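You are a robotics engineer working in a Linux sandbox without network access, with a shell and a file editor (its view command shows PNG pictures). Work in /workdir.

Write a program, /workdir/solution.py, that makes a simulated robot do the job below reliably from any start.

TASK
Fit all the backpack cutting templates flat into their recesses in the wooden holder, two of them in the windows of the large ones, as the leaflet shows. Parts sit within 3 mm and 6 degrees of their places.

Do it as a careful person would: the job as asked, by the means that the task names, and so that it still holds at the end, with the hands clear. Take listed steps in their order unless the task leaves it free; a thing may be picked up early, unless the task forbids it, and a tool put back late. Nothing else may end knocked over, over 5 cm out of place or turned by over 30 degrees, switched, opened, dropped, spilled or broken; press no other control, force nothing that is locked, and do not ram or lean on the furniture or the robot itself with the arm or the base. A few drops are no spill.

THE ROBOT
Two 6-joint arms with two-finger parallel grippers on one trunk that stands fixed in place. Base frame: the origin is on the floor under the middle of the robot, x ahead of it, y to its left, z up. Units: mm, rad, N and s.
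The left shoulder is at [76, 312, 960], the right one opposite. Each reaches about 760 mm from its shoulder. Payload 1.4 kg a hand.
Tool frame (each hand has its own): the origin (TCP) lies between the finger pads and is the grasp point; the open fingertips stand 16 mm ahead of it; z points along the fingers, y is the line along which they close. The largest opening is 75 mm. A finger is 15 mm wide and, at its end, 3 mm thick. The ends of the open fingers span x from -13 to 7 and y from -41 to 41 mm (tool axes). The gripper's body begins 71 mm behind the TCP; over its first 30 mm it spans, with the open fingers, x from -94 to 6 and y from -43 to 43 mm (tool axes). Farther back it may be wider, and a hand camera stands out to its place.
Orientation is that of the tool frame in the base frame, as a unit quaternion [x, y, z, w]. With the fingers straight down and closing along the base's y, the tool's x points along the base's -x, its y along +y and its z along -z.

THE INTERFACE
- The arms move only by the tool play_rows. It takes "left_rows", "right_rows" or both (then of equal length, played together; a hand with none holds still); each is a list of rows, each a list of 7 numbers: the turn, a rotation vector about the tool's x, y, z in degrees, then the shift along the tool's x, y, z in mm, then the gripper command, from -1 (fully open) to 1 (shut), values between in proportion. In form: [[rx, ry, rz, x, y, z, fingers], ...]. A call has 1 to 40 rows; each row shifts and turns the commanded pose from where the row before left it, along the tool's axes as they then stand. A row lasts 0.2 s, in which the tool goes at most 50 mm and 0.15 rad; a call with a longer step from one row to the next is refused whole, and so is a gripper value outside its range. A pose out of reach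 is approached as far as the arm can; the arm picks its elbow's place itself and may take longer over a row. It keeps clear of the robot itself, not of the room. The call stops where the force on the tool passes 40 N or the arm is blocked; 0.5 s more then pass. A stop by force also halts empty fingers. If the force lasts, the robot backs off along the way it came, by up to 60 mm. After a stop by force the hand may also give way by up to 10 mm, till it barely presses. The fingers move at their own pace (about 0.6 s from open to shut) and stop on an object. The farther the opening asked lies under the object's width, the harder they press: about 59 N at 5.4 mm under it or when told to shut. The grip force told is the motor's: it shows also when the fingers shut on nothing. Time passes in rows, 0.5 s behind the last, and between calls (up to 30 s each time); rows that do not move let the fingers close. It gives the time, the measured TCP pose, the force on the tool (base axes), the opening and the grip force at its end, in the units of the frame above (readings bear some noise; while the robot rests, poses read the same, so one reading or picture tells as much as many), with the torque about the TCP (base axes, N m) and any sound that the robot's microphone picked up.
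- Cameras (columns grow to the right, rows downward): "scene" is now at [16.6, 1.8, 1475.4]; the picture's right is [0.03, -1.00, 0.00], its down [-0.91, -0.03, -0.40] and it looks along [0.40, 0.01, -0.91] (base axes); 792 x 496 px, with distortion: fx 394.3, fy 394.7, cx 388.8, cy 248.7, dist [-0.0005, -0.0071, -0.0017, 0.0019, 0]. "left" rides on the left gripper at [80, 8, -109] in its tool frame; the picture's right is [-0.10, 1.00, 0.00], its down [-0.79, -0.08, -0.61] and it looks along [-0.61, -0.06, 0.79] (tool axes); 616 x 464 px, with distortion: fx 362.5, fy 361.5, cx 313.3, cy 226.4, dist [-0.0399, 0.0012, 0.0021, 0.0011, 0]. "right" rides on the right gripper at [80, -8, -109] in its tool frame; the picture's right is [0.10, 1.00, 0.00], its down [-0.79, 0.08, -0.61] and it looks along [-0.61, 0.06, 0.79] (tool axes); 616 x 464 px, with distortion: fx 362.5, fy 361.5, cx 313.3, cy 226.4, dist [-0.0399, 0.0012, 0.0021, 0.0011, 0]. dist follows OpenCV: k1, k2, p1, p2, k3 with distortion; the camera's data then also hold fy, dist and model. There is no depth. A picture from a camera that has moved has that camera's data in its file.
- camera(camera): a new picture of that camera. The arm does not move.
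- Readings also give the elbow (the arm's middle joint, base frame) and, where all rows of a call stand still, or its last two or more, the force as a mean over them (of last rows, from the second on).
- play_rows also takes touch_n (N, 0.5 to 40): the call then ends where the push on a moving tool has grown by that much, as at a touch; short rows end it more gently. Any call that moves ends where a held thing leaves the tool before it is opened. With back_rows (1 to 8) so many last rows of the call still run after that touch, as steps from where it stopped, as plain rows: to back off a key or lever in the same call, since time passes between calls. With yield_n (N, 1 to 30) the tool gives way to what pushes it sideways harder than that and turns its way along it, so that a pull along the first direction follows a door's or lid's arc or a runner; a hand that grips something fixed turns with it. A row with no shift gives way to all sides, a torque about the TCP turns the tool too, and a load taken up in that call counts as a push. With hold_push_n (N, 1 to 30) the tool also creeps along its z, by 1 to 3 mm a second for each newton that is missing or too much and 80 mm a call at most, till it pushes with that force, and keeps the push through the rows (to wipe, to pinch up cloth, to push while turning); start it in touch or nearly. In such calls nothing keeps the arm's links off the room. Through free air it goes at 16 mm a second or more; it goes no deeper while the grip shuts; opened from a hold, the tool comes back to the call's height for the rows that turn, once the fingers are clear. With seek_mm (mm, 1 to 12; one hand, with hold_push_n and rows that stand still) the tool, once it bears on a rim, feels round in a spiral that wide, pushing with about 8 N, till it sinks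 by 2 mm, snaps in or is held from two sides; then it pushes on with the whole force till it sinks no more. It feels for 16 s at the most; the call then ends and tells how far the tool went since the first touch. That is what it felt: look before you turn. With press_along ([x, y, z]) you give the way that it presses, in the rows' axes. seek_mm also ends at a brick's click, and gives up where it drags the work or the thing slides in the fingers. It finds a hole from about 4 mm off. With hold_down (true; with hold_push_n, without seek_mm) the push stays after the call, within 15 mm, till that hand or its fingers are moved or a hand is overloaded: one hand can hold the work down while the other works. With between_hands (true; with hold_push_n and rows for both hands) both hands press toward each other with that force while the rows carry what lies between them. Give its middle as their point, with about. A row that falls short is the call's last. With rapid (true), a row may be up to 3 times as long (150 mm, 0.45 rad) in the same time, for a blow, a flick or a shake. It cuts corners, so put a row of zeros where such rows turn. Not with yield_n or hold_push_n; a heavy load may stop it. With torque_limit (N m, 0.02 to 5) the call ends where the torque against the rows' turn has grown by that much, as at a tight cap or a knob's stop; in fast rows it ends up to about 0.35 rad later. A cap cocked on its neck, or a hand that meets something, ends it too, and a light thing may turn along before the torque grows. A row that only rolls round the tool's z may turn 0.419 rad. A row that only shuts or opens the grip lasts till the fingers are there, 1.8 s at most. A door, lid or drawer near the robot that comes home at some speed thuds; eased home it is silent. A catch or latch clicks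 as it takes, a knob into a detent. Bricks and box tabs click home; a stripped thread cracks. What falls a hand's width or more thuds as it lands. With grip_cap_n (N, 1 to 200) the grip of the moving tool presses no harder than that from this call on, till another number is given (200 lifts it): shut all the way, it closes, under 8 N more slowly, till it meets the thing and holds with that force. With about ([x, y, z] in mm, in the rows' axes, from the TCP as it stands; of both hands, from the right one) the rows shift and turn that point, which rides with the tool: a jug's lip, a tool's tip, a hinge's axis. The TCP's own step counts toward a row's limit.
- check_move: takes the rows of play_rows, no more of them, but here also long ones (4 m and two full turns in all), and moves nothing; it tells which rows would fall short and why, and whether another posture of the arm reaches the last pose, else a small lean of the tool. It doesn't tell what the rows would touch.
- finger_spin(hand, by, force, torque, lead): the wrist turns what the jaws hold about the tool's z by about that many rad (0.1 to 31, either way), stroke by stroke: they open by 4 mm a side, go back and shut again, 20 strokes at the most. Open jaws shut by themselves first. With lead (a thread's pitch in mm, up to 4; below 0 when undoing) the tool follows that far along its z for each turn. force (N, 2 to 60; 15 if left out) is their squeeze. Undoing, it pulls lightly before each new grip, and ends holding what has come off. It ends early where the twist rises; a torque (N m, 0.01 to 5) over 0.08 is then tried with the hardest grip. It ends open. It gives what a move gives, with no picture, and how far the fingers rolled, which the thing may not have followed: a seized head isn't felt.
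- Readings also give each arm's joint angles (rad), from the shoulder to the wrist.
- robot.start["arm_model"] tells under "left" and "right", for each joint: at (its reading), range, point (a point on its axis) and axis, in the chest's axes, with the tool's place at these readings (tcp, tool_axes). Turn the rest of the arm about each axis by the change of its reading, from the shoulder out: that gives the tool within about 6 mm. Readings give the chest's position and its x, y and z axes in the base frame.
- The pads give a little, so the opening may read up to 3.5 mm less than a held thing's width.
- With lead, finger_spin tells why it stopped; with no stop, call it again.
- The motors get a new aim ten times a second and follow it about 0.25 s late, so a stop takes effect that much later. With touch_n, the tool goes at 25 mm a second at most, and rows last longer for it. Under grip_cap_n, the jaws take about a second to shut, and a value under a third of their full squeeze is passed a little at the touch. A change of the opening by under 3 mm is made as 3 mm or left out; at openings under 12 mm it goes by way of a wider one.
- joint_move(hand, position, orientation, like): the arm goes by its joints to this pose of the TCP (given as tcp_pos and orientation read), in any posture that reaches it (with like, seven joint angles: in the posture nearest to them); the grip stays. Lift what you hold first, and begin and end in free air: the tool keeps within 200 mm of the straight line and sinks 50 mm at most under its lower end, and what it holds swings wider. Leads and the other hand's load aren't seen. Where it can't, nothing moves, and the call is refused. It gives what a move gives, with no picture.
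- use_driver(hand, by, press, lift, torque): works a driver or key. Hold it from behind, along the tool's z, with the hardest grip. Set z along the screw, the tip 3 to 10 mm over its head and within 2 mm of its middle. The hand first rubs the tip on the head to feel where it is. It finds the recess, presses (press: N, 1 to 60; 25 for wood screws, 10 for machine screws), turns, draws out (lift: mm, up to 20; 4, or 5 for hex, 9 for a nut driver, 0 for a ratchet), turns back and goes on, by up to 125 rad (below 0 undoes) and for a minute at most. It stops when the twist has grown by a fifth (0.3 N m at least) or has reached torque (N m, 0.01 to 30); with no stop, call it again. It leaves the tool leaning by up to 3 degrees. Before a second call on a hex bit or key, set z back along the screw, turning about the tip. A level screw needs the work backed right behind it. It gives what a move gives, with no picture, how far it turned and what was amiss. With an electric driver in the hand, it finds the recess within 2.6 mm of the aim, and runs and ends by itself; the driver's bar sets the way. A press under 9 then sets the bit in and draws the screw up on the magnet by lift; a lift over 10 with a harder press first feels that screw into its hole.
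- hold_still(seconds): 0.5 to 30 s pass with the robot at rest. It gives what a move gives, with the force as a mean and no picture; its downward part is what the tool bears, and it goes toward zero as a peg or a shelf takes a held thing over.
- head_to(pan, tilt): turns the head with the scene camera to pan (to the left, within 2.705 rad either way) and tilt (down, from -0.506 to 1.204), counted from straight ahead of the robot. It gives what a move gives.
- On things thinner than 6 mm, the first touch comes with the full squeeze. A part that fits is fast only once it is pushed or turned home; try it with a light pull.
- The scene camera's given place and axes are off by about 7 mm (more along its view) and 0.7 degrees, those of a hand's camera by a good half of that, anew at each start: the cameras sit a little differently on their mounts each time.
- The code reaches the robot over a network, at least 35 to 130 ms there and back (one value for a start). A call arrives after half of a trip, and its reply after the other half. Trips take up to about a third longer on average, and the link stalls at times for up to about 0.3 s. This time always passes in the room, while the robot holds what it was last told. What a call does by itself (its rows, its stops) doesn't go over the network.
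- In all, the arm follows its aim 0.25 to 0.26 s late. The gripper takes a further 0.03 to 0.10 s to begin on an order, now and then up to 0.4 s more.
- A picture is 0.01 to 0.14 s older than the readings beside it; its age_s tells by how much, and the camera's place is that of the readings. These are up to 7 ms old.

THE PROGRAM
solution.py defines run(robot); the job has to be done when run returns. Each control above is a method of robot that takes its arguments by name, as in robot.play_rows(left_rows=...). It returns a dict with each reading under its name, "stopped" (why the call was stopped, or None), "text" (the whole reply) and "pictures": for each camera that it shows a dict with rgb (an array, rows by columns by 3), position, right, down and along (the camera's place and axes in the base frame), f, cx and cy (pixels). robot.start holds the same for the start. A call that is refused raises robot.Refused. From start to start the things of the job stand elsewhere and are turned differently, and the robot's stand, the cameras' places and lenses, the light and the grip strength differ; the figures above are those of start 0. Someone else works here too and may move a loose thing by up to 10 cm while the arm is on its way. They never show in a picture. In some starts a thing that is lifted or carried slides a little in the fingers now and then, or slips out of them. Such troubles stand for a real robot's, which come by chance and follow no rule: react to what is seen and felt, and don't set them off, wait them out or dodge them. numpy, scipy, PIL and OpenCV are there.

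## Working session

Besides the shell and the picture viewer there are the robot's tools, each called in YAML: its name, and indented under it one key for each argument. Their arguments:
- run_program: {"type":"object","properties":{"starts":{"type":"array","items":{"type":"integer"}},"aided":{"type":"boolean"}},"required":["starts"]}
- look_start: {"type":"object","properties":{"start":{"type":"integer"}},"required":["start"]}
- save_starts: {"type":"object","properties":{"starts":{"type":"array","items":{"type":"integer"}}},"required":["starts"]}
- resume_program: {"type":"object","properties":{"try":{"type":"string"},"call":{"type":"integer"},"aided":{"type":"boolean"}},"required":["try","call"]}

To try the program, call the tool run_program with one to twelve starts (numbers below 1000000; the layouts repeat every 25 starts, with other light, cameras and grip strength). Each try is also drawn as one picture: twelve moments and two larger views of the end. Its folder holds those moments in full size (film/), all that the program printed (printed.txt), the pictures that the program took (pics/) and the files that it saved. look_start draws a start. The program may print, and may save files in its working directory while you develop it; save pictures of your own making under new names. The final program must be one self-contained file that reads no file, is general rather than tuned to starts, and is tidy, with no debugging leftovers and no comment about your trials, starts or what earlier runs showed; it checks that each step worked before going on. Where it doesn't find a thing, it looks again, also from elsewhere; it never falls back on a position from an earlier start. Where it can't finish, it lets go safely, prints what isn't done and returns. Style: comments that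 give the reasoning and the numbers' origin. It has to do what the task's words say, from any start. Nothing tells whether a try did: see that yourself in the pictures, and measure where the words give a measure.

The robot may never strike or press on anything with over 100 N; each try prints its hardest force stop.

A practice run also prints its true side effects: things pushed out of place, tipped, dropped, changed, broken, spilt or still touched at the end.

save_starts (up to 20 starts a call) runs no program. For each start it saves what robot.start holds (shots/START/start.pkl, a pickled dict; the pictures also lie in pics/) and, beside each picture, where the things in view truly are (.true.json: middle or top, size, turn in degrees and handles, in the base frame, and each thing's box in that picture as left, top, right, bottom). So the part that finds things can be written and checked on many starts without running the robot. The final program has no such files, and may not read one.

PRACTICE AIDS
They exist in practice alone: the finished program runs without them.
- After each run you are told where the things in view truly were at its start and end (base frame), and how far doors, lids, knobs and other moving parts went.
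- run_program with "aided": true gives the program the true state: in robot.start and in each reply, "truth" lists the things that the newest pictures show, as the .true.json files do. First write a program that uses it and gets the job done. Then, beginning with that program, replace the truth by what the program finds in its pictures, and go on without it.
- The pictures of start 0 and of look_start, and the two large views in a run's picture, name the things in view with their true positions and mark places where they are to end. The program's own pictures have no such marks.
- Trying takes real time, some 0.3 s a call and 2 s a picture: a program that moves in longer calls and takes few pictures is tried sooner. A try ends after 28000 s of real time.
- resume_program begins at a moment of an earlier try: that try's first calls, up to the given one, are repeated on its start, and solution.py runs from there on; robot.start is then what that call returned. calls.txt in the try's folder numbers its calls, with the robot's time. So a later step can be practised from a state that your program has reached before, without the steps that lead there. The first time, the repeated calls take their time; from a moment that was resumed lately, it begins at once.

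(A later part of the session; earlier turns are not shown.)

```bash
cd /workdir; sed -n 1,290p src/p8_job.py
```

```text
# --------------------------------------------------------------------------------------- the job

GRIP_FORCE = 25     # holds a knob firmly, yet lets a plate right itself when it is pressed home
HOLDER_SEEN = 0.45  # the share of the holder's edges that must be met; chance meets about a quarter


def apart(t, a, b):
    """The farthest that a point of the template lies from its twin in another pose."""
    return norm(carry(a, t.points) - carry(b, t.points)).max()


def nearest_twin(t, pose, to):
    """Of the poses that look alike, because the outline is symmetric, the one nearest to another."""
    return min((pose @ rot(2, 2 * np.pi * k / t.turns) for k in range(t.turns)), key=lambda T: apart(t, T, to))


class Job:
    """What is known of the work place, and the steps of the job."""

    def __init__(self, robot):
        self.robot = robot
        self.templates = make_templates()
        self.holder = Holder(self.templates)
        self.arms = [Arm(robot, "left", 1), Arm(robot, "right", -1)]
        self.board = self.leaflet = None
        self.busy = None   # the arm that is not parked

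    def room(self, without=None):
        loose = [t for t in self.templates if t is not without and not any(arm.held is t for arm in self.arms)]
        return Room(self.holder, self.board, self.leaflet, loose)

    def arm_for(self, spot):
        return self.arms[int(spot[1] < 0)]

    @property
    def loaded(self):
        """The arm that holds a template, if one does."""
        return next((arm for arm in self.arms if arm.held), None)

    def use(self, arm):
        """Only one arm is over the table at a time; None parks both."""
        if self.loaded:
            raise Trouble("a template is still in the hand")
        if self.busy and self.busy is not arm:
            self.busy.travel(self.room(), self.busy.parking)
        self.busy = arm

    # ---- the holder, which is the reference for everything else

    def move_holder(self, pose):
        """Note a new pose of the holder; what is seated goes with it."""
        for t in self.templates:
            if t.seated:
                t.pose = pose @ inv(self.holder.pose) @ t.pose
        self.holder.pose = pose

    def overview(self):
        """Find the holder with the scene camera, looking ahead and if need be to either side."""
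        if self.loaded:   # a load gets out of the view too, but stays over the board
            self.hover(self.loaded, self.board[:3, 3] + [0, 330 * self.loaded.side, 0], distance=100)
        else:
            self.use(None)
        # Anywhere that both arms can work on a table, and turned any way.
        x, y, z, turn = grid(np.arange(320, 720, 18.0), np.arange(-320, 321, 18.0), (745, 785, 825),
                             np.arange(0, 360, 12) * DEG).T
        for pan, tilt in ((0, 1.0), (0.3, 0.85), (-0.3, 0.85)):
            self.robot.head_to(pan=pan, tilt=tilt)
            view = View(self.robot.camera(camera="scene")["pictures"]["scene"], thinnest=1)
            guesses = search_holder(view, self.holder, inv(view.pose) @ shift(x, y, z) @ rot(2, turn),
                                    to_six(scatter(1000, [15, 15, 25], [0, 0, 8])))
            prior = firm(spread([20, 20, 15], [0.7, 0.7, 10]))   # it lies level, to within the camera's error
            T, score = view.best_fit(guesses[:6], self.holder.edges, prior, step=3)
            log("overview", score, sixd(view.pose @ T))
            if score > HOLDER_SEEN:
                break
        else:
            raise Trouble("the holder is not in sight")
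        self.move_holder(level(view.pose @ T))
        if self.board is None:
            view.pose = self.holder.pose @ inv(T)
            view.hide(carry(T, at_height(self.holder.outline.sample(10)[0], 0)), 4)
            self.find_surroundings(view)

    def find_surroundings(self, view):
        """Find the board that the holder lies on, and the leaflet that stands behind the board."""
        under = self.holder.pose @ shift(0, 0, -HOLDER_HEIGHT)
        possible = under @ scatter(600, [50, 30, 0.5], [0.1, 0.1, 6])
        board = level(view.refit(sheet_edges(BOARD_SIZE), under, possible, 600)[0])
        upright = shift(0, 0, -BOARD_HEIGHT) @ rot(0, np.pi / 2 - LEAFLET_LEAN) @ shift(0, LEAFLET_SIZE[1] / 2, 0)
        foot = board @ shift(0, BOARD_SIZE[1] / 2 + 25, 0)
        possible = foot @ scatter(600, [80, 15, 1], [0.5, 0.1, 2]) @ upright
        leaflet = view.refit(sheet_edges(LEAFLET_SIZE), foot @ upright, possible, 600)[0]
        self.board, self.leaflet = board, level(leaflet @ inv(upright))
        log("board", sixd(inv(self.holder.pose) @ self.board), "leaflet", sixd(inv(self.board) @ self.leaflet))

    def fit_holder(self, arm, view, doubt):
        """The holder's pose in a hand's picture, or None. `doubt` are random moves that it may have made."""
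        expected = self.holder.pose
        possible = view.pose @ inv(arm.possible_cameras(len(doubt))) @ expected @ doubt
        pose, score = view.refit(self.holder.edges, expected, possible, 100, step=3)
        if score < HOLDER_SEEN + 0.1:   # a doubtful fit: search all that is possible, by its light and dark too
            errors = to_six(inv(expected) @ possible)
            guesses = inv(view.pose) @ possible
            guesses = np.r_[search_holder(view, self.holder, guesses, errors), guesses[-400:]]
            T, wider = view.best_fit(guesses, self.holder.edges, np.linalg.inv(np.cov(errors.T)),
                                     inv(view.pose) @ expected, step=3)
            log("  wide holder", score, wider)
            pose, score = max((pose, score), (view.pose @ T, wider), key=lambda found: found[1])
        log("  holder", round(score, 2), sixd(inv(expected) @ pose))
        return pose if score > HOLDER_SEEN else None

    def register(self, arm, view):
        """Correct a picture's place by the holder in it; if the holder has been moved, follow it."""
        unmasked = view.free.copy()
        for t in self.templates:
            if t.seated:
                view.hide(carry(inv(view.pose) @ t.pose, t.knob_points))
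        pose = self.fit_holder(arm, view, scatter(4000, [3, 3, 1], [0.1, 0.1, 0.7]))
        view.free = unmasked
        if pose is None:
            self.overview()
            raise Trouble("the holder was not seen where it had been, and was sought anew")
        # A calibrated arm errs by less than 7 mm and 2 degrees, so a larger miss is the holder's own.
        if norm((pose - self.holder.pose)[:2, 3]) > 7 or abs(heading(inv(pose) @ self.holder.pose)) > 2 * DEG:
            self.move_holder(shift(*pose[:2, 3], self.holder.pose[2, 3]) @ rot(2, heading(pose)))
        view.pose = self.holder.pose @ inv(pose) @ view.pose

    def calibrate(self, arm):
        """Look at the holder from postures as unlike as possible, beginning high above it."""
        nominal, mounts = arm.mount, []
        arm.forget()
        # Each posture: mm beside the holder's middle, swing, tilt, distance. Five good pictures are enough.
        postures = [(60, 0, 15, 190), (110, -70, 10, 150), (90, 70, 10, 150), (0, 0, 45, 150), (150, 0, -5, 130),
                    (120, -30, 20, 190), (60, 30, 30, 190)]
        for along, swing, tilt, distance in postures:
            spot = self.holder.pose[:3, 3] + [-10, arm.side * along, 0]
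            view = self.look_at(spot, swing, tilt, distance, arm)
            mount, score = find_mount(View(view.picture), nominal, arm.opening)
            log("  mount", score, sixd(inv(nominal) @ mount))
            if score > 0.4:
                mounts.append(to_six(inv(nominal) @ mount))
                arm.mount = nominal @ to_pose(np.median(mounts, 0))
            pose = self.fit_holder(arm, view, scatter(6000, 0.5, 0.1))
            if pose is not None:
                arm.learn(self.holder.pose @ inv(pose) @ view.pose)
            if len(arm.sightings) >= 5:
                break
        log("calibrated", arm.name, arm.errors[:6] / DEG, arm.errors[6:9])
        if len(arm.sightings) < 3:
            raise Trouble(f"the {arm.name} hand's camera does not find the holder")

    # ---- looking for templates

    def hover(self, arm, spot, swing=0, tilt=0, distance=140):
        """Point the fingers at a spot from a distance, swung and tilted by about so many degrees."""
        room = self.room()
        yaw, pitch, extra = grid(np.arange(-90, 91, 10) * DEG, np.arange(-15, 66, 5) * DEG, (0, 50, 100, 200)).T
        azimuth = np.arctan2(*(spot - shoulder(arm.side))[1::-1])
        tools = shift(spot) @ rot(2, azimuth + yaw) @ rot(1, -pitch) @ DOWN @ shift(10, 0, -distance - extra)
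        joints, margin = arm.joints_for(tools)
        cost = np.abs(yaw / DEG - swing) + 2 * np.abs(pitch / DEG - tilt) + extra
        # The hand stays 40 mm over all that is known, since a template not yet found may stand there.
        cost[(margin < 0.08) | (np.minimum(*room.clearance(tools, WIDE_OPEN)) < 40)] = np.inf
        if not np.isfinite(cost.min()):
            raise Trouble("a place is out of the cameras' reach")
        arm.travel(room, joints[cost.argmin()])

    def look_at(self, spot, swing=0, tilt=0, distance=140, arm=None):
        """A picture of a spot, taken with an empty, open hand."""
        arm = arm or self.arm_for(spot)
        self.use(arm)
        arm.aperture = WIDE_OPEN
        self.hover(arm, spot, swing, tilt, distance)
        return arm.hide_hand(arm.look())

    def study(self, t, spot):
        """Look at a spot from several sides, till two pictures agree on how the template lies there."""
        t.hints = [hint for hint in t.hints if norm(hint[1] - spot) > 30]
        finders, poses = [], []
        # For each picture: its side, the agreement that is enough, and the least that is worth going on.
        for swing, tilt, enough, least in ((0, 0, 1, -1), (60, 20, LIKELY + 0.1, 0.12), (-60, 20, LIKELY, 0.12),
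                                           (0, 35, LIKELY - 0.02, 1)):
            finders.append(Finder(self.look_at(spot, swing, tilt, 115), self.room(t), spot))
            pose, merit = finders[-1].search(t, 70)
            log("  study", t.name, round(merit, 2), pose is not None and (sixd(pose)[:3], round(lean(pose) / DEG)))
            if merit > SURE and lean(pose) < 3 * DEG:
                t.pose = pose
                return
            if merit > FAINT:
                poses.append(pose)
            if len(finders) > 1:
                if not poses:
                    return
                checks = [sorted((f.check(t, pose) for f in finders), key=lambda fit: -fit[1]) for pose in poses]
                (first, best), (second, agreement) = max(checks, key=lambda fits: fits[0][1] + 2 * fits[1][1])[:2]
                log("  agree", round(best, 2), round(agreement, 2), round(lean(first) / DEG), round(lean(second) / DEG))
                if agreement > enough:
                    t.pose = first @ to_pose(to_six(inv(first) @ second) / 2)
                    return
                if agreement < least and best < LIKELY + 0.05:
                    return

    def spots(self, columns, rows):
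        """Places on the ground, given in the board's frame."""
        room = self.room()
        spots = carry(self.board, at_height(grid(columns, rows), 0))
        return [at_height(spot[:2], room.height(spot)) for spot in spots if room.may_lie(spot)]

    def scan(self, spot, templates, lowest=0):
        """Seek templates in one picture of a spot. What isn't beyond doubt is noted as a hint."""
        finder = Finder(self.look_at(spot), self.room(), spot)
        for t in templates:
            pose, merit = finder.search(t, 160, lowest)
            log("  scan", t.name, round(merit, 2), pose is not None and (round(lean(pose) / DEG), pose[:3, 3].round()))
            if merit > SURE and lean(pose) < 3 * DEG:
                t.pose = pose
            elif merit > FAINT:
                t.hints = sorted(t.hints + [(merit, t.place(pose))], key=lambda hint: -hint[0])

    def survey(self):
        """Take stock, so that the arms know what is in their way: go round the board, then follow the hints."""
        for side in (1, -1):
            # Spots about 110 mm apart, before and beside the holder, so that the pictures overlap.
            for x, y in ((90, -135), (275, -110), (275, 0), (275, 110), (410, 110), (410, 0), (410, -110)):
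                lost = [t for t in self.templates if t.pose is None]
                for spot in self.spots([x * side], [y]) if lost else []:
                    self.scan(spot, lost, lowest=1)
        for t in self.templates:
            if t.pose is None and t.hints:
                self.study(t, t.hints[0][1])

    def find(self, t):
        """Follow the best hints; when only weak ones are left, go over the table first, nearest places first."""
        centre = t.hints[0][1] if t.hints else self.holder.pose[:3, 3]
        sweep = sorted(self.spots(np.arange(-490, 491, 140), (-130, -20, 90, 200)), key=lambda s: norm(s - centre))
        studied = []
        while t.pose is None:
            least = min(FAINT + 0.05 * len(studied), LIKELY + 0.1) if sweep else FAINT
            fresh = [spot for merit, spot in t.hints if merit > least and all(norm(spot - old) > 30 for old in studied)]
            if fresh and len(studied) < 12:
                studied.append(fresh[0])
                self.study(t, fresh[0])
            elif sweep:
                self.scan(sweep.pop(0), [t])
            else:
                raise Missing("it is nowhere to be seen")

    def lose(self, t, spot, why):
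        """Give up the template's pose, so that it is sought again, first at this spot."""
        t.pose, t.seated, t.hints = None, False, [(1, spot)]
        raise Trouble(why)

    # ---- taking a template

    def look_again(self, arm, t):
        """From just over the template, see whether it still lies as thought."""
        spot = t.place(t.pose)
        finder = Finder(arm.hide_hand(arm.look()), self.room(t), spot)
        pose, merit = finder.check(t, t.pose)
        other, better = finder.search(t, 150) if merit < SURE + 0.1 else (None, 0)
        log("  again", round(merit, 2), sixd(inv(t.pose) @ pose), round(better, 2),
            other is not None and sixd(inv(t.pose) @ nearest_twin(t, other, pose)))
        if better > max(merit + 0.1, FAINT):
            if better < SURE and apart(t, nearest_twin(t, other, pose), pose) > 10:
                self.lose(t, t.place(other), "it lies otherwise than thought")
            pose = nearest_twin(t, other, pose)
        elif merit < FAINT:
            self.lose(t, spot, "it is no longer there")
        t.pose = pose

    def see_load(self, arm, view, sunk=False):
        """Measure how the held template sits in the fingers, and mask it in the picture. Gives the fit's score."""
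        t, tool = arm.held, view.pose @ inv(arm.mount)
        edges = t.top_edges if sunk else t.edges
        if arm.lost_load:
            raise Trouble("it slipped out of the fingers")
        pads, fits = shift(0, 0, 9), []
        # The pads fix three ways of moving; in the others it may have slid a little, or five times as far.
        for size, guesses in ((1, 16), (5, 200)):
            slid = pads @ scatter(200, [1.2 * size, 0.5, 1.2 * size], [0.5, 1.2 * size, 0.5]) @ inv(pads)
            spun = scatter(200, 0, [0, 0, 2.5 * size])
            fits.append(view.refit(edges, tool @ arm.in_hand, tool @ slid @ arm.in_hand @ spun, guesses))
        pose, score = fits[int(fits[1][1] > fits[0][1] + 0.08)]   # the freer fit must be clearly better
        log("  held", [round(f[1], 2) for f in fits], sixd(inv(tool @ arm.in_hand) @ pose), arm.opening)
        arm.in_hand = inv(tool) @ pose
        view.hide(carry(inv(arm.mount) @ arm.in_hand, t.points))
        return score
```

```bash
cd /workdir; sed -n 290,540p src/p8_job.py; cat dev/debug.py
```

```text
    def pick(self, t):
        """Go to the template, check that it still lies there, and take it."""
        plan = Planner(self.arms, self.room(t), t, self.holder.pose @ t.seat).pick()
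        if not plan:
            self.lose(t, t.place(t.pose), "no grasp reaches it")
        arm, grasp, width = plan
        log("pick", t.name, arm.name, 0, "pitch", round(np.arctan2(-grasp[2, 0], -grasp[2, 2]) / DEG), width, round(lean(t.pose) / DEG))
        self.use(arm)
        planned, arm.aperture = t.pose, width + SPARE + 8
        t.failures.append(planned @ grasp)   # it counts as failed till it has worked
        arm.travel(self.room(), arm.joints_for(planned @ grasp @ shift(0, 0, -APPROACH))[0])
        self.look_again(arm, t)
        if apart(t, planned, t.pose) < 14:   # beyond the arms' errors it has been moved, and needs a new plan
            self.take(arm, t, grasp, width)
        t.failures.pop()

    def take(self, arm, t, grasp, width):
        """Close the fingers on the template and lift it; the opening and a picture tell that it is held."""
        arm.aperture = width + SPARE
        arm.glide(t.pose @ grasp @ shift(0, 0, -APPROACH / 2))
        arm.settle(t.pose @ grasp, 2)
        # Closing centres the thing and squares it to the pads; the rest of the miss stays.
        miss = to_six(inv(arm.tool) @ t.pose @ grasp)
        arm.grip(0, grip_cap_n=GRIP_FORCE)
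        if arm.opening > width + 1:   # the gripper is sometimes late
            arm.play([arm.aim] * 4)
        log("  grip", miss / K6, arm.opening)
        if abs(arm.opening - width + 0.5) > 3.5:   # the pads give by about 0.5 mm at this force
            self.let_go(arm, width)
            raise Trouble("the fingers missed it")
        arm.held, arm.width, arm.in_hand = t, width, to_pose(miss * [1, 0, 1, 0, 1, 0]) @ inv(grasp)
        taken = arm.tool
        aside = self.room().way_out(t)
        if aside.any():
            log("  aside", aside)
            arm.glide(shift(aside + [0, 0, 2]) @ taken)
        arm.glide(shift(aside + [0, 0, LIFT]) @ taken)
        caught = (arm.tool - taken)[2, 3] < LIFT / 2
        if caught or self.see_load(arm, arm.hide_hand(arm.look())) < 0.25:
            arm.glide(shift(aside) @ taken)
            self.let_go(arm, width)
            self.lose(t, taken[:3, 3], "it is caught" if caught else "it does not sit in the fingers as planned")

    def let_go(self, arm, width):
        """Ease off, open, and draw the fingers back along their length."""
        arm.play(arm.between(arm.aim, arm.joints, 8))
        arm.held = None
        arm.grip(max(width, arm.opening) + SPARE)
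        if arm.opening < arm.aperture - SPARE / 2:
            arm.play([arm.aim] * 4)
        arm.glide(arm.tool @ shift(0, 0, -APPROACH))

    # ---- putting it down

    def observe(self, arm, t, turn, sunk):
        """From one picture, and so true to each other: the held template's pose and its seat's."""
        view = arm.hide_hand(arm.look())
        self.see_load(arm, view, sunk)
        self.register(arm, view)
        return view.pose @ inv(arm.mount) @ arm.in_hand, self.seat_in(view, t) @ turn

    def seat_in(self, view, t):
        """A template's seat. A window shifts with the play of the panel that it is cut in."""
        if not t.host:
            return self.holder.pose @ t.seat
        home = self.holder.pose @ t.host.seat
        pose = view.refit(t.host.top_edges, home, home @ scatter(100, [0.6, 0.6, 0.1], [0.05, 0.05, 0.5]), 8)[0]
        log("  host", sixd(inv(home) @ pose))
        return pose @ inv(t.host.seat) @ t.seat

    def insert(self, arm, t, turn):
        """Lower the template into its recess. Whether it went in.

        The arm repeats to about 0.7 mm, which is also the gap. So if the template lands on the rim,
        it is lifted and lowered again, and each time half of the miss is taken for a bias.
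        """
        over = shift(0, 0, LIFT) @ self.holder.pose @ t.seat @ turn @ inv(arm.in_hand)
        arm.travel(self.room(), arm.joints_for(over)[0])
        arm.poise(over, 0)
        pose, seat = self.observe(arm, t, turn, False)
        log("  over", sixd(inv(seat) @ pose))
        bias = np.zeros(3)
        for hop in range(9):
            on_rim = seat @ shift(-bias[0], -bias[1], PLATE) @ rot(2, -bias[2])
            arm.lower(arm.tool @ arm.in_hand @ inv(pose) @ on_rim @ inv(arm.in_hand), 2 * PLATE)
            pose, seat = self.observe(arm, t, turn, True)
            miss = inv(seat) @ pose
            # A plate caught in the recess's mouth stands 4 mm high; a picture tells that to about 1 mm.
            height = carry(miss, at_height(t.rim, 0))[:, 2].max()
            log("  down", sixd(miss), round(height, 1))
            if height < 2.4 + 0.2 * hop:
                return True
            most = np.array([3, 3, 3 * DEG])
            bias += 0.5 * np.clip([*miss[:2, 3], heading(miss)], -most, most)
        return False

    def stands_out(self, eye, t, pose, seat):
        """By how many mm the template's rim, as seen from the camera, lies outside its recess.

        A picture tells heights poorly, but a plate that is not sunk is seen shifted against the recess.
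        """
        eye = carry(inv(seat), eye[None])
        rim = carry(inv(seat) @ pose, at_height(t.rim, PLATE))
        outside = [t.outline.outside((eye + (rim - eye) * (z - eye[:, 2:]) / (rim - eye)[:, 2:])[:, :2]).max()
                   for z in PLATE + np.array([-0.7, 0, 0.7])]
        return max(min(outside) - GAP, rim[:, 2].mean() - PLATE - 3.5)

    def inspect(self, t, swing, arm):
        """Whether the template looks flush in its recess from one side; notes where it is if it doesn't."""
        view = self.look_at(t.place(t.pose), swing, 15, 110, arm)
        self.register(arm, view)
        seat = nearest_twin(t, self.seat_in(view, t), t.pose)
        sunk, score = view.refit(t.top_edges, seat, seat @ scatter(200, [0.8, 0.8, 0.5], [0.5, 0.5, 1.5]), 12)
        free, better = view.refit(t.top_edges, seat, seat @ shift(0, 0, 3) @ scatter(200, 4, 5), 200)
        pose = free if better > score + 0.06 else sunk
        marks = view.score((inv(view.pose) @ pose)[None], t.marks, 1.5)[0][0]
        out = self.stands_out(view.pose[:3, 3], t, pose, seat)
        log("  inspect", t.name, round(score, 2), round(better, 2), "marks", round(marks, 2), sixd(inv(seat) @ sunk), sixd(inv(seat) @ free), round(out, 2))
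        # A flush rim seems out by under 1 mm, a raised one by 2 mm or more; an empty recess shows no marks.
        t.seated = out < 1.3 and marks > 0.12
        t.pose = seat if t.seated else pose
        return t.seated

    def check(self, t, arm):
        """An end that is raised toward the camera hardly shows, so two sides must agree. Each has a second look."""
        for side in (1, -1):
            if not any(self.inspect(t, swing * side, arm) for swing in (50, 70)):
                raise Trouble("it does not lie flat in its recess")

    def set_down(self, arm, release, rest):
        """Let the load go in the pose `release`, from which it settles into `rest`."""
        log("set down", sixd(inv(self.board) @ rest), round(lean(release) / DEG))
        arm.travel(self.room(), arm.joints_for(shift(0, 0, LIFT) @ release @ inv(arm.in_hand))[0])
        self.see_load(arm, arm.hide_hand(arm.look()))
        # Going 2 mm too low makes sure of the touch; the soft arm then presses with a few newtons.
        arm.glide(shift(0, 0, 12) @ release @ inv(arm.in_hand))
        arm.glide(shift(0, 0, -2) @ release @ inv(arm.in_hand), 5)
        arm.held.pose = rest
        self.let_go(arm, arm.width)

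    def put_back(self, arm):
        self.set_down(arm, arm.held.pose, arm.held.pose)

    def put_below(self, arm):
        """The last resort: lower the load onto whatever is under it."""
        room, pose = self.room(), arm.tool @ arm.in_hand
        arm.held.pose = shift(0, 0, -room.above(pose, arm.held.points, room.near)) @ pose
        arm.glide(arm.held.pose @ inv(arm.in_hand), 5)
        self.let_go(arm, arm.width)

    def put(self, arm):
        """Seat the load and check it, or set it down where it can be taken better."""
        t = arm.held
        turn, stopover = Planner(self.arms, self.room(), t, self.holder.pose @ t.seat).put(arm)
        if stopover:
            self.set_down(arm, *stopover)
            return
        t.failures.append(self.holder.pose @ t.seat @ turn @ inv(arm.in_hand))
        if self.insert(arm, t, turn):
            t.failures.pop()
        t.pose = arm.tool @ arm.in_hand
        self.let_go(arm, arm.width)
        self.check(t, arm)

    # ---- the whole

    def back_off(self):
        """After a trouble: note what has left the fingers, and get the hand into free air."""
        arm = self.busy
        if arm:
            if arm.held and arm.lost_load:
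                arm.held.pose, arm.held.hints = None, [(1, at_height(arm.tool[:2, 3], self.board[2, 3]))]
                arm.held = None
            if np.minimum(*self.room().clearance(arm.tool, arm.opening)) < 20:
                if not arm.held:
                    arm.grip(max(arm.aperture, 2 * KNOB_RADIUS + SPARE))
                arm.play(arm.between(arm.aim, arm.joints + [0, -0.07, 0, 0.04, 0, 0], 8))   # about 30 mm up

    def attempt(self, what, step, *arguments):
        """Do a step. If it goes wrong, say so, back off and return the trouble."""
        try:
            step(*arguments)
        except Exception as trouble:   # also a refused call, or a fit that breaks down on a poor picture
            log("" if isinstance(trouble, Trouble) else traceback.format_exc())
            print(f"{what}: {trouble}")
            if step != self.back_off:
                self.attempt("backing off", self.back_off)
            return trouble
        return None

    def advance(self, t):
        """The next step for a template, by what is known of it now."""
        if self.loaded:
            self.put(self.loaded)
        elif t.pose is None:
            self.find(t)
        else:
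            self.pick(t)

    def fit(self, t):
        """Find, take and put the template till it is seated. A toppled one may need seven of these steps."""
        for _ in range(20):
            if t.seated or isinstance(self.attempt(t.name, self.advance, t), Missing):
                break
        for way in (self.put_back, self.put_back, self.put_below):
            if self.loaded:
                self.attempt("putting back", way, self.loaded)

    def prepare(self):
        """Find the holder and calibrate both arms on it, which counts only if it has stayed in place."""
        for arm in self.arms:
            arm.jump(arm.parking)
        self.overview()
        before = self.holder.pose
        for arm in self.arms:
            self.calibrate(arm)
        self.overview()
        if norm((self.holder.pose - before)[:3, 3]) > 8 or abs(heading(inv(before) @ self.holder.pose)) > 2 * DEG:
            raise Trouble("the holder has moved meanwhile")

    def run(self):
        """Fit each template, check them all again, and go over what has not held, twice at most."""
        if all(self.attempt("calibrating", self.prepare) for _ in range(3)):
            return
        self.attempt("taking stock", self.survey)
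        for _ in range(3):
            for t in self.templates:
                if not t.seated and (not t.host or t.host.seated):
                    self.fit(t)
            for t in sorted((t for t in self.templates if t.seated), key=lambda t: t.pose[1, 3]):
                self.attempt(t.name, self.check, t, self.arm_for(t.place(t.pose)))
            if all(t.seated for t in self.templates):
                break


def run(robot):
    job = Job(robot)
    job.run()
    job.attempt("parking", job.use, None)
    left = [t.name for t in job.templates if not t.seated]
    print("Not in place: " + ", ".join(left) if left else "All templates are in place.")


# ---- development only
import builtins as _b, pickle, time, traceback
np.set_printoptions(precision=2, suppress=True, linewidth=200, legacy="1.25")
K6 = np.array([1, 1, 1, DEG, DEG, DEG])
def sixd(T): return to_six(T) / K6
_out = open('out.txt', 'w'); _t0 = time.time(); _state = dict(t=0, pics=0, calls=0); _LOG = []; _WAS = {}
def log(*a): _b.print(f"[{_state['calls']} {_state['t']:.0f}s p{_state['pics']}]", *a, file=_out, flush=True)
def print(*a): log('PRINT', *a); _b.print(*a)
class Spy:
    def __init__(s, r): s.r = r; s.start = r.start; s.Refused = r.Refused
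    def __getattr__(s, n):
        def f(**k):
            chk = None
            if n == 'play_rows':
                key = next(a for a in k if a.endswith('_rows'))
                if len(k[key]) > 8: chk = s.r.check_move(**{key: k[key]})['text']
            r = getattr(s.r, n)(**k); _state['calls'] += 1; _state['t'] = r.get('time_s', _state['t']); _state['pics'] += n == 'camera'
            if n == 'camera': _state['truth'] = r.get('truth')
            j = _state.get('job'); held = [a.held.name for a in j.arms if a.held] if j and hasattr(j, 'arms') else []
            for q in r.get('truth') or []:
                c = np.array(q.get('centre') or q.get('top'), float); old = _WAS.get(q['name']); now = (c, q.get('yaw') or 0, q.get('tilt') or 0)
                if old is not None and (np.abs(c - old[0]).max() > 1.5 or abs((now[1] - old[1] + 180) % 360 - 180) > 2 or abs(now[2] - old[2]) > 2):
                    if not any(q['name'].startswith(h) for h in held): log('  MOVED', n, q['name'], *old, '->', *now)
                    _WAS[q['name']] = now
                elif old is None: _WAS[q['name']] = now
            if 'out of reach' in r['text']: log('  REACH', [l for l in r['text'].split('\n') if 'reach' in l], 'CHECK', chk and chk[:900], 'PATH', _state.get('path'), 'NOW', [r[h + '_joint angles'] for h in ('left', 'right')])
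            elif chk and ('short' in chk.split('time_s')[0] and 'no row' not in chk.lower()) and _state.setdefault('nchk', 0) < 3: _state['nchk'] += 1; log('  CHK', chk[:400])
            extra = r['text'].split('head pan')[-1].split('\n', 1)[1:]
            if r.get('stopped') or (n != 'camera' and 'sound' in r['text']): log('  STOP/SOUND', n, r.get('stopped'), r['text'][:200].split('time_s')[0], extra)
            return r
        return f
_play = Arm.play
def _spy_play(a, path, **o):
    _state['path'] = (a.name, len(path), np.array([a.aim] + list(path))[::max(1, len(path) // 12)].round(2).tolist(), np.round(path[-1], 2)); return _play(a, path, **o)
Arm.play = _spy_play
_look = Arm.look
def _spy_look(a):
    v = _look(a); j = _state['job']
    _LOG.append(dict(n=_state['pics'], h=a.name, pic=v.picture, pose=v.pose, mount=a.mount, opening=a.opening, joints=a.joints, errors=a.errors, doubt=a.doubt, finer=a.finer, held=a.held and a.held.name, in_hand=a.in_hand, width=a.width,
                     holder=j.holder.pose, board=j.board, leaflet=j.leaflet, parts=[(t.pose, t.seated) for t in j.templates], truth=_state.get('truth')))
    return v
Arm.look = _spy_look
_init = Job.__init__
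def _spy_init(j, r): _state['job'] = j; _init(j, r)
Job.__init__ = _spy_init
_run = run
def run(robot):
    try: _run(Spy(robot))
    except Exception: print(traceback.format_exc()[-1500:])
    finally:
        for e in _LOG: e['pic'] = dict(e['pic'], rgb=cv2.imencode('.png', e['pic']['rgb'])[1])
        pickle.dump(_LOG, open('log.pkl', 'wb')); log('real', time.time() - _t0, 'cpu', time.process_time())
```

```bash
cd /workdir; cat dev/i2.py; echo ------; cat dev/b1.py; echo ------; cat dev/b4.py; echo ------; cat dev/s.py; echo -----; cat dev/rl.py; echo; cat dev/lib.py; echo ----; cat dev/m5.py
```

```text
exec(open('/workdir/dev/rl.py').read())
import re
def cases(run):
    txt=open(f'/workdir/runs/{run}/out.txt').read()
    ins=[(int(m[1]),m[2],float(m[3])) for m in re.finditer(r'p(\d+)\]\s+inspect ([a-z ]+?) [-\d].* (-?[\d.]+)\n',txt)]
    i=0
    while i<len(ins)-1:
        a,b=ins[i],ins[i+1]
        if a[1]==b[1] and b[0]==a[0]+1: yield a[1],(a[0],b[0]),(a[2],b[2]); i+=2
        else: i+=1
def judge(L,name,ns,mask=1):
    views=[]
    for n in ns:
        j,a=rebuild(L[n]); t=next(t for t in j.templates if t.name==name)
        view=a.hide_hand(a.look()); j.register(a,view)
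        for o in j.templates:
            if o.seated and o is not t and mask:
                view.hide(carry(inv(view.pose)@o.pose,o.knob_points),1)
        view.pose=inv(j.holder.pose)@view.pose; views.append(view)
    st=Stereo(views); seat=nearest_twin(t,t.seat,inv(j.holder.pose)@t.pose)
    sunk, score = st.refit(t.top_edges, seat, seat @ scatter(200, [1, 1, 0.5], [0.5, 0.5, 1.5]), 12)
    free, better = st.refit(t.top_edges, seat, seat @ shift(0, 0, 3) @ scatter(200, 4, 5), 200)
    h=[carry(p,at_height(t.rim,PLATE))[:,2].max() for p in (sunk,free)]
    marks=st.score(sunk[None],t.marks,1.5)[0][0]
    eyes=[unit(v.pose[:3,3]-seat[:3,3]) for v in views]
    q=truth_of(L[ns[-1]],name)
    return score,better,h[0],h[1],marks,np.degrees(np.arccos(eyes[0]@eyes[1])),norm((inv(seat)@sunk)[:2,3]),(q['centre'][2],q.get('tilt') or 0) if q else None
if __name__=='__main__':
  for run in sys.argv[1:]:
    L=load(run)
    for name,ns,outs in cases(run):
        r=judge(L,name,ns); print(run,name.replace(' ','_'),*ns,*outs,*np.round(r[:7],2),*(r[7] or (0,0)),flush=True)
------
exec(open('/workdir/dev/lib.py').read())
import re, collections
D=pickle.load(open('/workdir/runs/028_start1/body.pkl','rb'))
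B=[];OK=[];why=collections.Counter()
for side,path,text in D:
    m=re.search(r'\(row (\d+): ([^;)]*)',text)
    why[m[2] if m else text[:30]]+=1
    n=int(m[1])-1 if m else len(path)
    OK+=[(side,q) for q in path[:n]]
    if m and 'body' in m[2] and n>8: B.append((side,path[n-1],path[n]))
def links(side,q):
    quarter=np.pi/2
    A=shift(shoulder(side))@rot(2,-side*q[...,0])@shift(20,0,0)@rot(1,q[...,1])
    E=A@shift(0,0,UPPER_ARM)@rot(1,q[...,2]-quarter)
    W=E@shift(FOREARM)@rot(1,q[...,3]-quarter)
    V=W@shift(0,0,-WRIST_DROP)@rot(0,side*(q[...,4]-quarter))
    return A,E,W,V,forward(side,q)
if __name__=='__main__':
    print(why,len(B),len(OK))
    boxes=(((-94, 7), (-43, 43), (-101, -62)), ((72, 106), (-22, 22), (-136, -100)), ((-85, 0), (-42, 42), (-270, -101)))
    for side,q0,q in B[:45]:
        A,E,W,V,T=links(side,q); 
        o=[carry(T,grid(*b)) for b in boxes]; o=[p[p[:,0].argmin()]*[1,side,1] for p in o]
        print(side,q.round(2),'W',(W[:3,3]*[1,side,1]).round(),'V',(V[:3,3]*[1,side,1]).round(),*[p.round() for p in o])
------
__name__='x'
exec(open('/workdir/dev/b1.py').read())
from scipy.optimize import least_squares
print(why,len(B))
TB=np.array([forward(s,(a+b)/2) for s,a,b in B]); S=np.array([b[0] for b in B])
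TO=np.array([forward(s,q) for s,q in OK[::3]]); SO=np.array([o[0] for o in OK[::3]])
def sdf(P,X=160,Z=875,Y=425):
    d=np.stack([P[...,0]-X,P[...,2]-Z,np.abs(P[...,1])-Y],-1)
    return norm(np.maximum(d,0))+np.minimum(d.max(-1),0)
sp=np.array([(85,0,-120,20),(-44,0,-166,45),(-44,0,-240,45),(-44,0,-120,40),(-75,28,-75,22),(-75,-28,-75,22),(-10,28,-75,22),(-10,-28,-75,22),(35,0,-100,20)],float)
def parts(T,sp,*a): return sdf(carry(T,sp[:,:3]),*a)-sp[:,3]
near=parts(TO,sp).min(1)<30; TO=TO[near]; print(len(TO))
def res(v):
    s=v[:-3].reshape(-1,4)
    return np.r_[parts(TB,s,*v[-3:]).min(1),np.minimum(parts(TO,s,*v[-3:]).min(1),0),(v-v0)*0.1,(v[-3]-160)*5]
v0=np.r_[sp.ravel(),160,875,425]
r=least_squares(res,v0,loss='soft_l1',f_scale=2,max_nfev=60)
s=r.x[:-3].reshape(-1,4);print(s.round(),r.x[-3:]); d=parts(TB,s,*r.x[-3:]); w=d.argmin(1)
for k in range(len(s)):
    if (w==k).any(): print(k,(w==k).sum(),np.percentile(d[w==k,k],[0,5,25,50,75,95,100]))
print(np.percentile(parts(TO,s,*r.x[-3:]).min(1),[0,.1,1,5]))
for i in np.argsort(-d.min(1))[:14]:
    A,E,W,V,T=links(S[i],B[i][2]); print(d[i].min().round(),w[i],B[i][2].round(2),W[:3,3].round(),V[:3,3].round(),T[:3,3].round(),carry(T,[[85,0,-120]])[0].round())
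------
import sys,re,glob
for d in sys.argv[1:]:
  for f in sorted(glob.glob(f'/workdir/runs/{d}*/out.txt')):
    o=f.split('/')[-2]+':'
    for l in open(f):
        m=re.match(r'\[(\d+) (\d+)s p(\d+)\]\s+(\w+)(.*)',l)
        if not m: continue
        c,t,p,k,r=m.groups();w=r.split()
        if k=='pick': n=re.match(r' (.*) (left|right) ([\d.]+) pitch (-?\d+) ([\d.]+) (\d+)',r).groups();o+=f'\n p{p} {t}s {n[0]} {n[1][0].upper()}{n[3]}'+(f' lean{n[5]}' if int(n[5])>4 else '')+(' edge' if n[4]!='12.0' else '')+':'
        elif k=='ready': o+=f' r{w[-1]}'
        elif k=='down': o+=f' D{float(w[-1]):.1f}'
        elif k=='seek': o+=' SEEK'
        elif k=='set': o+=f' set{w[-1]}'
        elif k=='inspect': o+=f' I{float(w[-1]):.1f}'
        elif k=='study': o+=' st'
        elif k=='scan' and int(p)>27: o+=' f'
        elif k=='PRINT': o+=f' <{r.strip()[:50]}>' if r.strip()[:50] not in o[-60:] else ''
        elif k=='STOP': o+=f' STOP@{c}'
        elif k=='real': o+=f' END {t}s p{p} real {float(w[0]):.0f} cpu {float(w[2]):.0f}'
    print(o)
-----
exec(open('/workdir/dev/lib.py').read())
def load(run):
    L=pickle.load(open(f'/workdir/runs/{run}/log.pkl','rb'))
    for e in L:
        e['pic']['rgb']=cv2.imdecode(e['pic']['rgb'],1)
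    return {e['n']:e for e in L}
def crop(e,box=(200,120,420,330),sc=2):
    x0,y0,x1,y1=box
    im=cv2.resize(e['pic']['rgb'][y0:y1,x0:x1],None,fx=sc,fy=sc,interpolation=cv2.INTER_CUBIC)[::-1,::-1].copy()
    cv2.putText(im,str(e['n']),(5,20),0,.7,(255,255,0),2);return im
def rebuild(e):
    j=Job.__new__(Job);j.templates=make_templates();j.holder=Holder(j.templates);j.holder.pose=e['holder'];j.board=e['board'];j.leaflet=e['leaflet']
    for t,(p,s) in zip(j.templates,e['parts']): t.pose,t.seated=p,s
    a=Arm.__new__(Arm);a.name=e['h'];a.side=1 if a.name=='left' else -1
    for k in 'mount opening joints errors doubt finer in_hand width'.split(): setattr(a,k,e[k])
    a.held=next((t for t in j.templates if t.name==e['held']),None);j.arms=[a];j.busy=a
    def look():
        v=View(e['pic']);v.pose=e['pose'];return v
    a.look=look
    return j,a
def truth_of(e,name):
    return next((q for q in e['truth'] or [] if q['name'].startswith(name)),None)

import sys,glob,pickle,time
for f in sorted(glob.glob('/workdir/src/p[0-9]*.py')): exec(compile(open(f).read(),f,'exec'))
np.set_printoptions(precision=2,suppress=True,linewidth=170)
K6=np.array([1,1,1,DEG,DEG,DEG])
def sixd(T): return to_six(T)/K6
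def draw(v,T,edges,step=1.5,sc=2,im=None,flip=True):
    if im is None: im=cv2.resize(v.rgb,None,fx=sc,fy=sc,interpolation=cv2.INTER_CUBIC)
    P=edges(inv(T[None])[:,:3,3],step)[0][0];uv=v.project(carry(T,P));d,st,w,_,_=v.measure(T[None],edges,2,step)
    for a,w_,s_,d_ in zip(uv,w[0],st[0],d[0]):
        if w_>0: cv2.circle(im,tuple(((a+.5)*sc*16-8).astype(int)),12+2*sc,(0,255,0) if s_>.5 and abs(d_)<1 else (255,0,0),-1,cv2.LINE_AA,4)
    return im
def mont(ims,cols,f,flip=False):
    H=max(i.shape[0] for i in ims);W=max(i.shape[1] for i in ims)
    ims=[np.pad(i[::-1,::-1] if flip else i,((0,H-i.shape[0]),(0,W-i.shape[1]),(0,0))) for i in ims]
    while len(ims)%cols: ims.append(ims[0]*0)
    cv2.imwrite(f,np.vstack([np.hstack(ims[i:i+cols]) for i in range(0,len(ims),cols)])[:,:,::-1])
def read_pose(r,h):
    T=shift(r[h+'_tcp_pos']);T[:3,:3]=Rotation.from_quat(r[h+'_orientation']).as_matrix();return T
import json
def truth_list(s):
    return json.load(open(glob.glob(f'/workdir/shots/{s}/pics/*scene*.true.json')[0]))['things']
def holder_true(s):
    t=[t for t in truth_list(s) if t['name'].startswith('back panel')][0]['centre'];return shift(t[0]-32,t[1]-232,786)@rot(2,-np.pi/2)
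def flat_true(t,tr_):
    c=np.r_[(t.rim.max(0)+t.rim.min(0))/2,12];return shift(tr_['centre'])@rot(2,np.radians(tr_['yaw']+90)-np.pi/2)@shift(-c)
def log(*a): pass
----
exec(open('/workdir/dev/rl.py').read())
for run in sys.argv[1:]:
    L=load(run)
    el=[e for e in L.values() if e['h']=='left' and e['n']>14][0];er=[e for e in L.values() if e['h']=='right' and e['n']>14][0]
    n0=min(n for n,e in L.items() if e['held'])-1
    j,_=rebuild(L[n0]);j.arms=[rebuild(el)[1],rebuild(er)[1]]
    for a in j.arms:a.held=None
    o=run
    for t in j.templates:
        if t.pose is None: continue
        t0=time.time();P=Planner(j.arms,j.room(t),t,j.holder.pose@t.seat);r=P.pick()
        o+=f'\n  {t.name}: '+('NONE' if r is None else f"{r[0].name} cost {P.debug:.1f} pitch {np.arctan2(-r[1][2,0],-r[1][2,2])/DEG:.0f} h {(r[1]@shift(1,0,9))[2,3]:.1f} lean {lean(t.pose)/DEG:.0f} seat costs {[round(P.to_seat[a].min(),1) for a in j.arms]} {time.time()-t0:.1f}s")
    print(o)
```

```bash
cd /workdir; grep -n "REACH\|PRINT" runs/026_start*/out.txt | cut -c1-1500 | head -20; ls runs | tail -30
```

```text
runs/026_start100/out.txt:338:[300 793s p94]   REACH ["left hand out of reach, approached as far as the arm can: row 23 (row 23: the arm would meet the robot's body; short by 4.0 mm and 0.0 rad)"] CHECK every row is in reach PATH ('left', 25, [[0.72, 0.98, 0.83, 1.04, 1.11, -0.88], [0.77, 0.97, 0.86, 1.01, 1.2, -0.62], [0.81, 0.96, 0.89, 0.98, 1.3, -0.37], [0.86, 0.96, 0.92, 0.94, 1.39, -0.11], [0.91, 0.95, 0.95, 0.91, 1.49, 0.15], [0.96, 0.95, 0.98, 0.87, 1.59, 0.4], [1.0, 0.94, 1.01, 0.84, 1.68, 0.66], [1.05, 0.94, 1.04, 0.8, 1.78, 0.92], [1.1, 0.93, 1.07, 0.77, 1.88, 1.17], [1.14, 0.93, 1.1, 0.73, 1.97, 1.43], [1.19, 0.92, 1.13, 0.7, 2.07, 1.69], [1.21, 0.95, 1.15, 0.67, 2.12, 1.81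], [1.21, 0.98, 1.15, 0.66, 2.12, 1.81]], array([1.21, 0.97, 1.15, 0.66, 2.12, 1.81])) NOW [[1.21, 0.965, 0.0, 1.148, 0.66, 2.108, 1.815], [-0.75, 0.08, 0.0, 1.723, 1.335, 1.576, -0.745]]
runs/026_start100/out.txt:340:[300 793s p94] PRINT side pocket: the left arm was stopped: out of reach
runs/026_start100/out.txt:343:[303 807s p94]   REACH ["right hand out of reach, approached as far as the arm can: row 14 (row 14: the arm would meet the robot's body; short by 7.0 mm and 0.035 rad)"] CHECK right hand would fall short: row 14 (row 14: the arm would meet the robot's body; short by 7.0 mm and 0.035 rad; no clear posture reaches the last pose from here; it does with the tool turned by [-0.209, 0.105, -0.14] rad about the base axes) PATH ('right', 16, [[-0.75, 0.08, 1.72, 1.34, 1.57, -0.75], [-0.67, 0.07, 1.81, 1.22, 1.58, -0.65], [-0.6, 0.05, 1.89, 1.11, 1.59, -0.54], [-0.52, 0.04, 1.97, 1.0, 1.6, -0.44], [-0.44, 0.03, 2.05, 0.88, 1.6, -0.34], [-0.36, 0.01, 2.13, 0.77, 1.61, -0.23], [-0.29, 0.0, 2.21, 0.65, 1.62, -0.13], [-0.21, -0.01, 2.29, 0.54, 1.63, -0.02], [-0.13, -0.02, 2.38, 0.42, 1.64, 0.08], [-0.06, -0.04, 2.46, 0.31, 1.65, 0.18], [0.02, -0.05, 2.54, 0.2, 1.66, 0.29], [0.1, -0.06, 2.62, 0.08, 1.66, 0.39], [0.18, -0.08, 2.7, -0.03, 1.67, 0.5], [0.23, -0.09, 2.76, -0.11, 1.68, 0.56], [0.26, -0.1, 2.79, -0.15, 1.69, 0.6], [0.26, -0.1, 2.79, -0.15, 1.69, 0.6], [0.25, -0.09, 2.78, -0.15, 1.68, 0.6]], array([ 0.25, -0.09,  2.78, -0.15,  1.68,  0.6 ])) NOW [[-0.749, 0.084, 0.0, 1.714, 1.337, 1.574, -0.749], [0.227, -0.072, 0.0, 2.745, -0.103, 1.672, 0.569]]
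runs/026_start100/out.txt:345:[303 807s p94] PRINT side pocket: the right arm was stopped: out of reach
runs/026_start100/out.txt:430:[394 1044s p128] PRINT All templates are in place.
runs/026_start101/out.txt:315:[277 707s p91]   REACH ["left hand out of reach, approached as far as the arm can: row 4 (row 4: the arm would meet the robot's body; short by 5.0 mm and 0.017 rad)"] CHECK None PATH ('left', 6, [[1.18, 0.65, 1.61, 0.67, 1.98, 0.7], [1.17, 0.67, 1.62, 0.67, 1.97, 0.7], [1.17, 0.67, 1.64, 0.64, 1.98, 0.69], [1.17, 0.68, 1.65, 0.6, 1.99, 0.68], [1.17, 0.68, 1.67, 0.56, 2.0, 0.67], [1.17, 0.68, 1.67, 0.56, 2.0, 0.67], [1.17, 0.67, 1.66, 0.57, 1.99, 0.68]], array([1.17, 0.67, 1.66, 0.57, 1.99, 0.68])) NOW [[1.164, 0.672, 0.0, 1.634, 0.623, 1.977, 0.688], [-0.752, 0.075, 0.0, 1.724, 1.337, 1.573, -0.752]]
runs/026_start101/out.txt:317:[277 707s p91] PRINT side pocket: the left arm was stopped: out of reach
runs/026_start101/out.txt:321:[282 715s p92]   REACH ["left hand out of reach, approached as far as the arm can: row 4 (row 4: the arm would meet the robot's body; short by 4.0 mm and 0.0 rad)"] CHECK None PATH ('left', 6, [[1.2, 0.73, 1.58, 0.63, 1.99, 0.32], [1.2, 0.73, 1.58, 0.63, 1.99, 0.32], [1.19, 0.75, 1.58, 0.61, 1.99, 0.31], [1.18, 0.77, 1.57, 0.59, 1.98, 0.3], [1.17, 0.79, 1.57, 0.57, 1.98, 0.3], [1.17, 0.79, 1.57, 0.57, 1.98, 0.3], [1.18, 0.77, 1.58, 0.57, 1.98, 0.3]], array([1.18, 0.77, 1.58, 0.57, 1.98, 0.3 ])) NOW [[1.182, 0.766, 0.0, 1.58, 0.595, 1.988, 0.309], [-0.752, 0.075, 0.0, 1.724, 1.337, 1.573, -0.752]]
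runs/026_start101/out.txt:323:[282 715s p92] PRINT side pocket: the left arm was stopped: out of reach
runs/026_start101/out.txt:326:[286 721s p92]   REACH ["left hand out of reach, approached as far as the arm can: row 11 (row 11: the arm would meet the robot's body; short by 3.0 mm and 0.122 rad)"] CHECK left hand would fall short: row 11, 12, 13, 14, 15, 16, 17 (row 11: the arm would meet the robot's body; short by 2.0 mm and 0.122 rad; no clear posture reaches the last pose from here; it does with the tool turned by [-0.209, 0.471, -0.122] rad about the base axes) PATH ('left', 19, [[1.18, 0.72, 1.58, 0.62, 1.98, 0.3], [1.19, 0.72, 1.59, 0.62, 1.99, 0.2], [1.2, 0.72, 1.6, 0.62, 1.99, 0.1], [1.21, 0.71, 1.61, 0.62, 1.99, -0.01], [1.22, 0.71, 1.62, 0.62, 1.99, -0.11], [1.24, 0.71, 1.63, 0.61, 1.99, -0.21], [1.25, 0.7, 1.64, 0.61, 1.99, -0.31], [1.26, 0.7, 1.64, 0.61, 2.0, -0.42], [1.27, 0.7, 1.65, 0.61, 2.0, -0.52], [1.28, 0.69, 1.66, 0.61, 2.0, -0.62], [1.29, 0.69, 1.67, 0.61, 2.0, -0.72], [1.3, 0.69, 1.68, 0.61, 2.0, -0.83], [1.31, 0.68, 1.69, 0.6, 2.0, -0.93], [1.32, 0.68, 1.7, 0.6, 2.01, -1.03], [1.33, 0.68, 1.71, 0.6, 2.01, -1.13], [1.35, 0.67, 1.72, 0.6, 2.01, -1.24], [1.35, 0.67, 1.73, 0.6, 2.01, -1.3], [1.36, 0.66, 1.74, 0.6, 2.02, -1.34], [1.36, 0.66, 1.74, 0.6, 2.02, -1.34], [1.36, 0.67, 1.73, 0.6, 2.01, -1.34]], array([ 1.36,  0.67,  1.73,  0.6 ,  2.01, -1.34])) NOW [[1.285, 0.705, 0.0, 1.669, 0.606, 1.995, -0.698], [-0.754, 0.075, 0.0, 1.724, 1.339, 1.573, -0.752]]
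runs/026_start101/out.txt:328:[286 721s p92] PRINT side pocket: the left arm was stopped: out of reach
runs/026_start101/out.txt:413:[375 934s p126] PRINT All templates are in place.
runs/026_start108/out.txt:307:[285 771s p91]   REACH ["right hand out of reach, approached as far as the arm can: row 35 (row 35: the arm would meet the robot's body; short by 3.0 mm and 0.0 rad)"] CHECK right hand would fall short: row 35 (row 35: the arm would meet the robot's body; short by 4.0 mm and 0.0 rad; another posture of the arm reaches the last pose) PATH ('right', 37, [[-0.75, 0.08, 1.72, 1.34, 1.57, -0.75], [-0.57, 0.14, 1.71, 1.28, 1.61, -0.85], [-0.38, 0.21, 1.69, 1.22, 1.65, -0.95], [-0.19, 0.27, 1.67, 1.17, 1.69, -1.05], [-0.01, 0.33, 1.65, 1.11, 1.73, -1.15], [0.18, 0.4, 1.64, 1.05, 1.76, -1.25], [0.36, 0.46, 1.62, 0.99, 1.8, -1.35], [0.55, 0.52, 1.6, 0.93, 1.84, -1.45], [0.73, 0.59, 1.59, 0.87, 1.88, -1.55], [0.92, 0.65, 1.57, 0.82, 1.92, -1.65], [1.1, 0.71, 1.55, 0.76, 1.96, -1.75], [1.29, 0.78, 1.53, 0.7, 2.0, -1.85], [1.29, 0.84, 1.53, 0.68, 2.0, -1.85]], array([ 1.29,  0.83,  1.53,  0.68,  2.  , -1.85])) NOW [[-0.754, 0.07, 0.0, 1.74, 1.335, 1.576, -0.754], [1.286, 0.834, 0.0, 1.513, 0.7, 1.986, -1.845]]
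runs/026_start108/out.txt:309:[285 771s p91] PRINT handle: the right arm was stopped: out of reach
runs/026_start108/out.txt:312:[287 780s p91]   REACH ["right hand out of reach, approached as far as the arm can: row 20 (row 20: the arm would meet the robot's body; short by 3.0 mm and 0.087 rad)"] CHECK right hand would fall short: row 20, 21, 22, 23, 24, 25, 26, 27, 28, 29 (row 20: the arm would meet the robot's body; short by 2.0 mm and 0.105 rad; no clear posture reaches the last pose from here; it does with the tool turned by [-0.297, 0.384, -0.209] rad about the base axes) PATH ('right', 31, [[1.29, 0.83, 1.51, 0.7, 1.99, -1.85], [1.28, 0.82, 1.53, 0.67, 2.0, -1.63], [1.28, 0.8, 1.55, 0.65, 2.02, -1.41], [1.27, 0.78, 1.57, 0.62, 2.03, -1.19], [1.27, 0.77, 1.59, 0.6, 2.05, -0.97], [1.26, 0.75, 1.6, 0.57, 2.06, -0.75], [1.26, 0.74, 1.62, 0.54, 2.08, -0.53], [1.25, 0.72, 1.64, 0.52, 2.09, -0.31], [1.25, 0.7, 1.66, 0.49, 2.11, -0.09], [1.24, 0.69, 1.68, 0.47, 2.12, 0.13], [1.24, 0.67, 1.7, 0.44, 2.13, 0.35], [1.23, 0.65, 1.72, 0.41, 2.15, 0.56], [1.23, 0.64, 1.73, 0.39, 2.16, 0.78], [1.22, 0.62, 1.75, 0.36, 2.18, 1.0], [1.22, 0.64, 1.76, 0.34, 2.19, 1.11], [1.22, 0.68, 1.76, 0.33, 2.19, 1.11]], array([1.22, 0.66, 1.76, 0.33, 2.19, 1.11])) NOW [[-0.754, 0.07, 0.0, 1.738, 1.335, 1.576, -0.754], [1.243, 0.691, 0.0, 1.679, 0.464, 2.119, 0.255]]
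runs/026_start108/out.txt:314:[287 780s p91] PRINT handle: the right arm was stopped: out of reach
runs/026_start108/out.txt:346:[287 780s p91] PRINT handle: it found no way there; nothing moved
runs/026_start108/out.txt:378:[287 780s p91] PRINT handle: it found no way there; nothing moved
runs/026_start108/out.txt:410:[287 780s p91] PRINT handle: it found no way there; nothing moved
runs/026_start108/out.txt:442:[287 780s p91] PRINT handle: it found no way there; nothing moved
024_start53
024_start55
024_start58
024_start66
024_start67
024_start68
024_start69
024_start70
024_start71
024_start72
024_start73
024_start74
025_start100
025_start101
025_start102
025_start103
025_start104
025_start105
025_start106
025_start107
025_start108
025_start109
025_start110
025_start111
026_start100
026_start101
026_start108
026_start109
027_start8
028_start1
```

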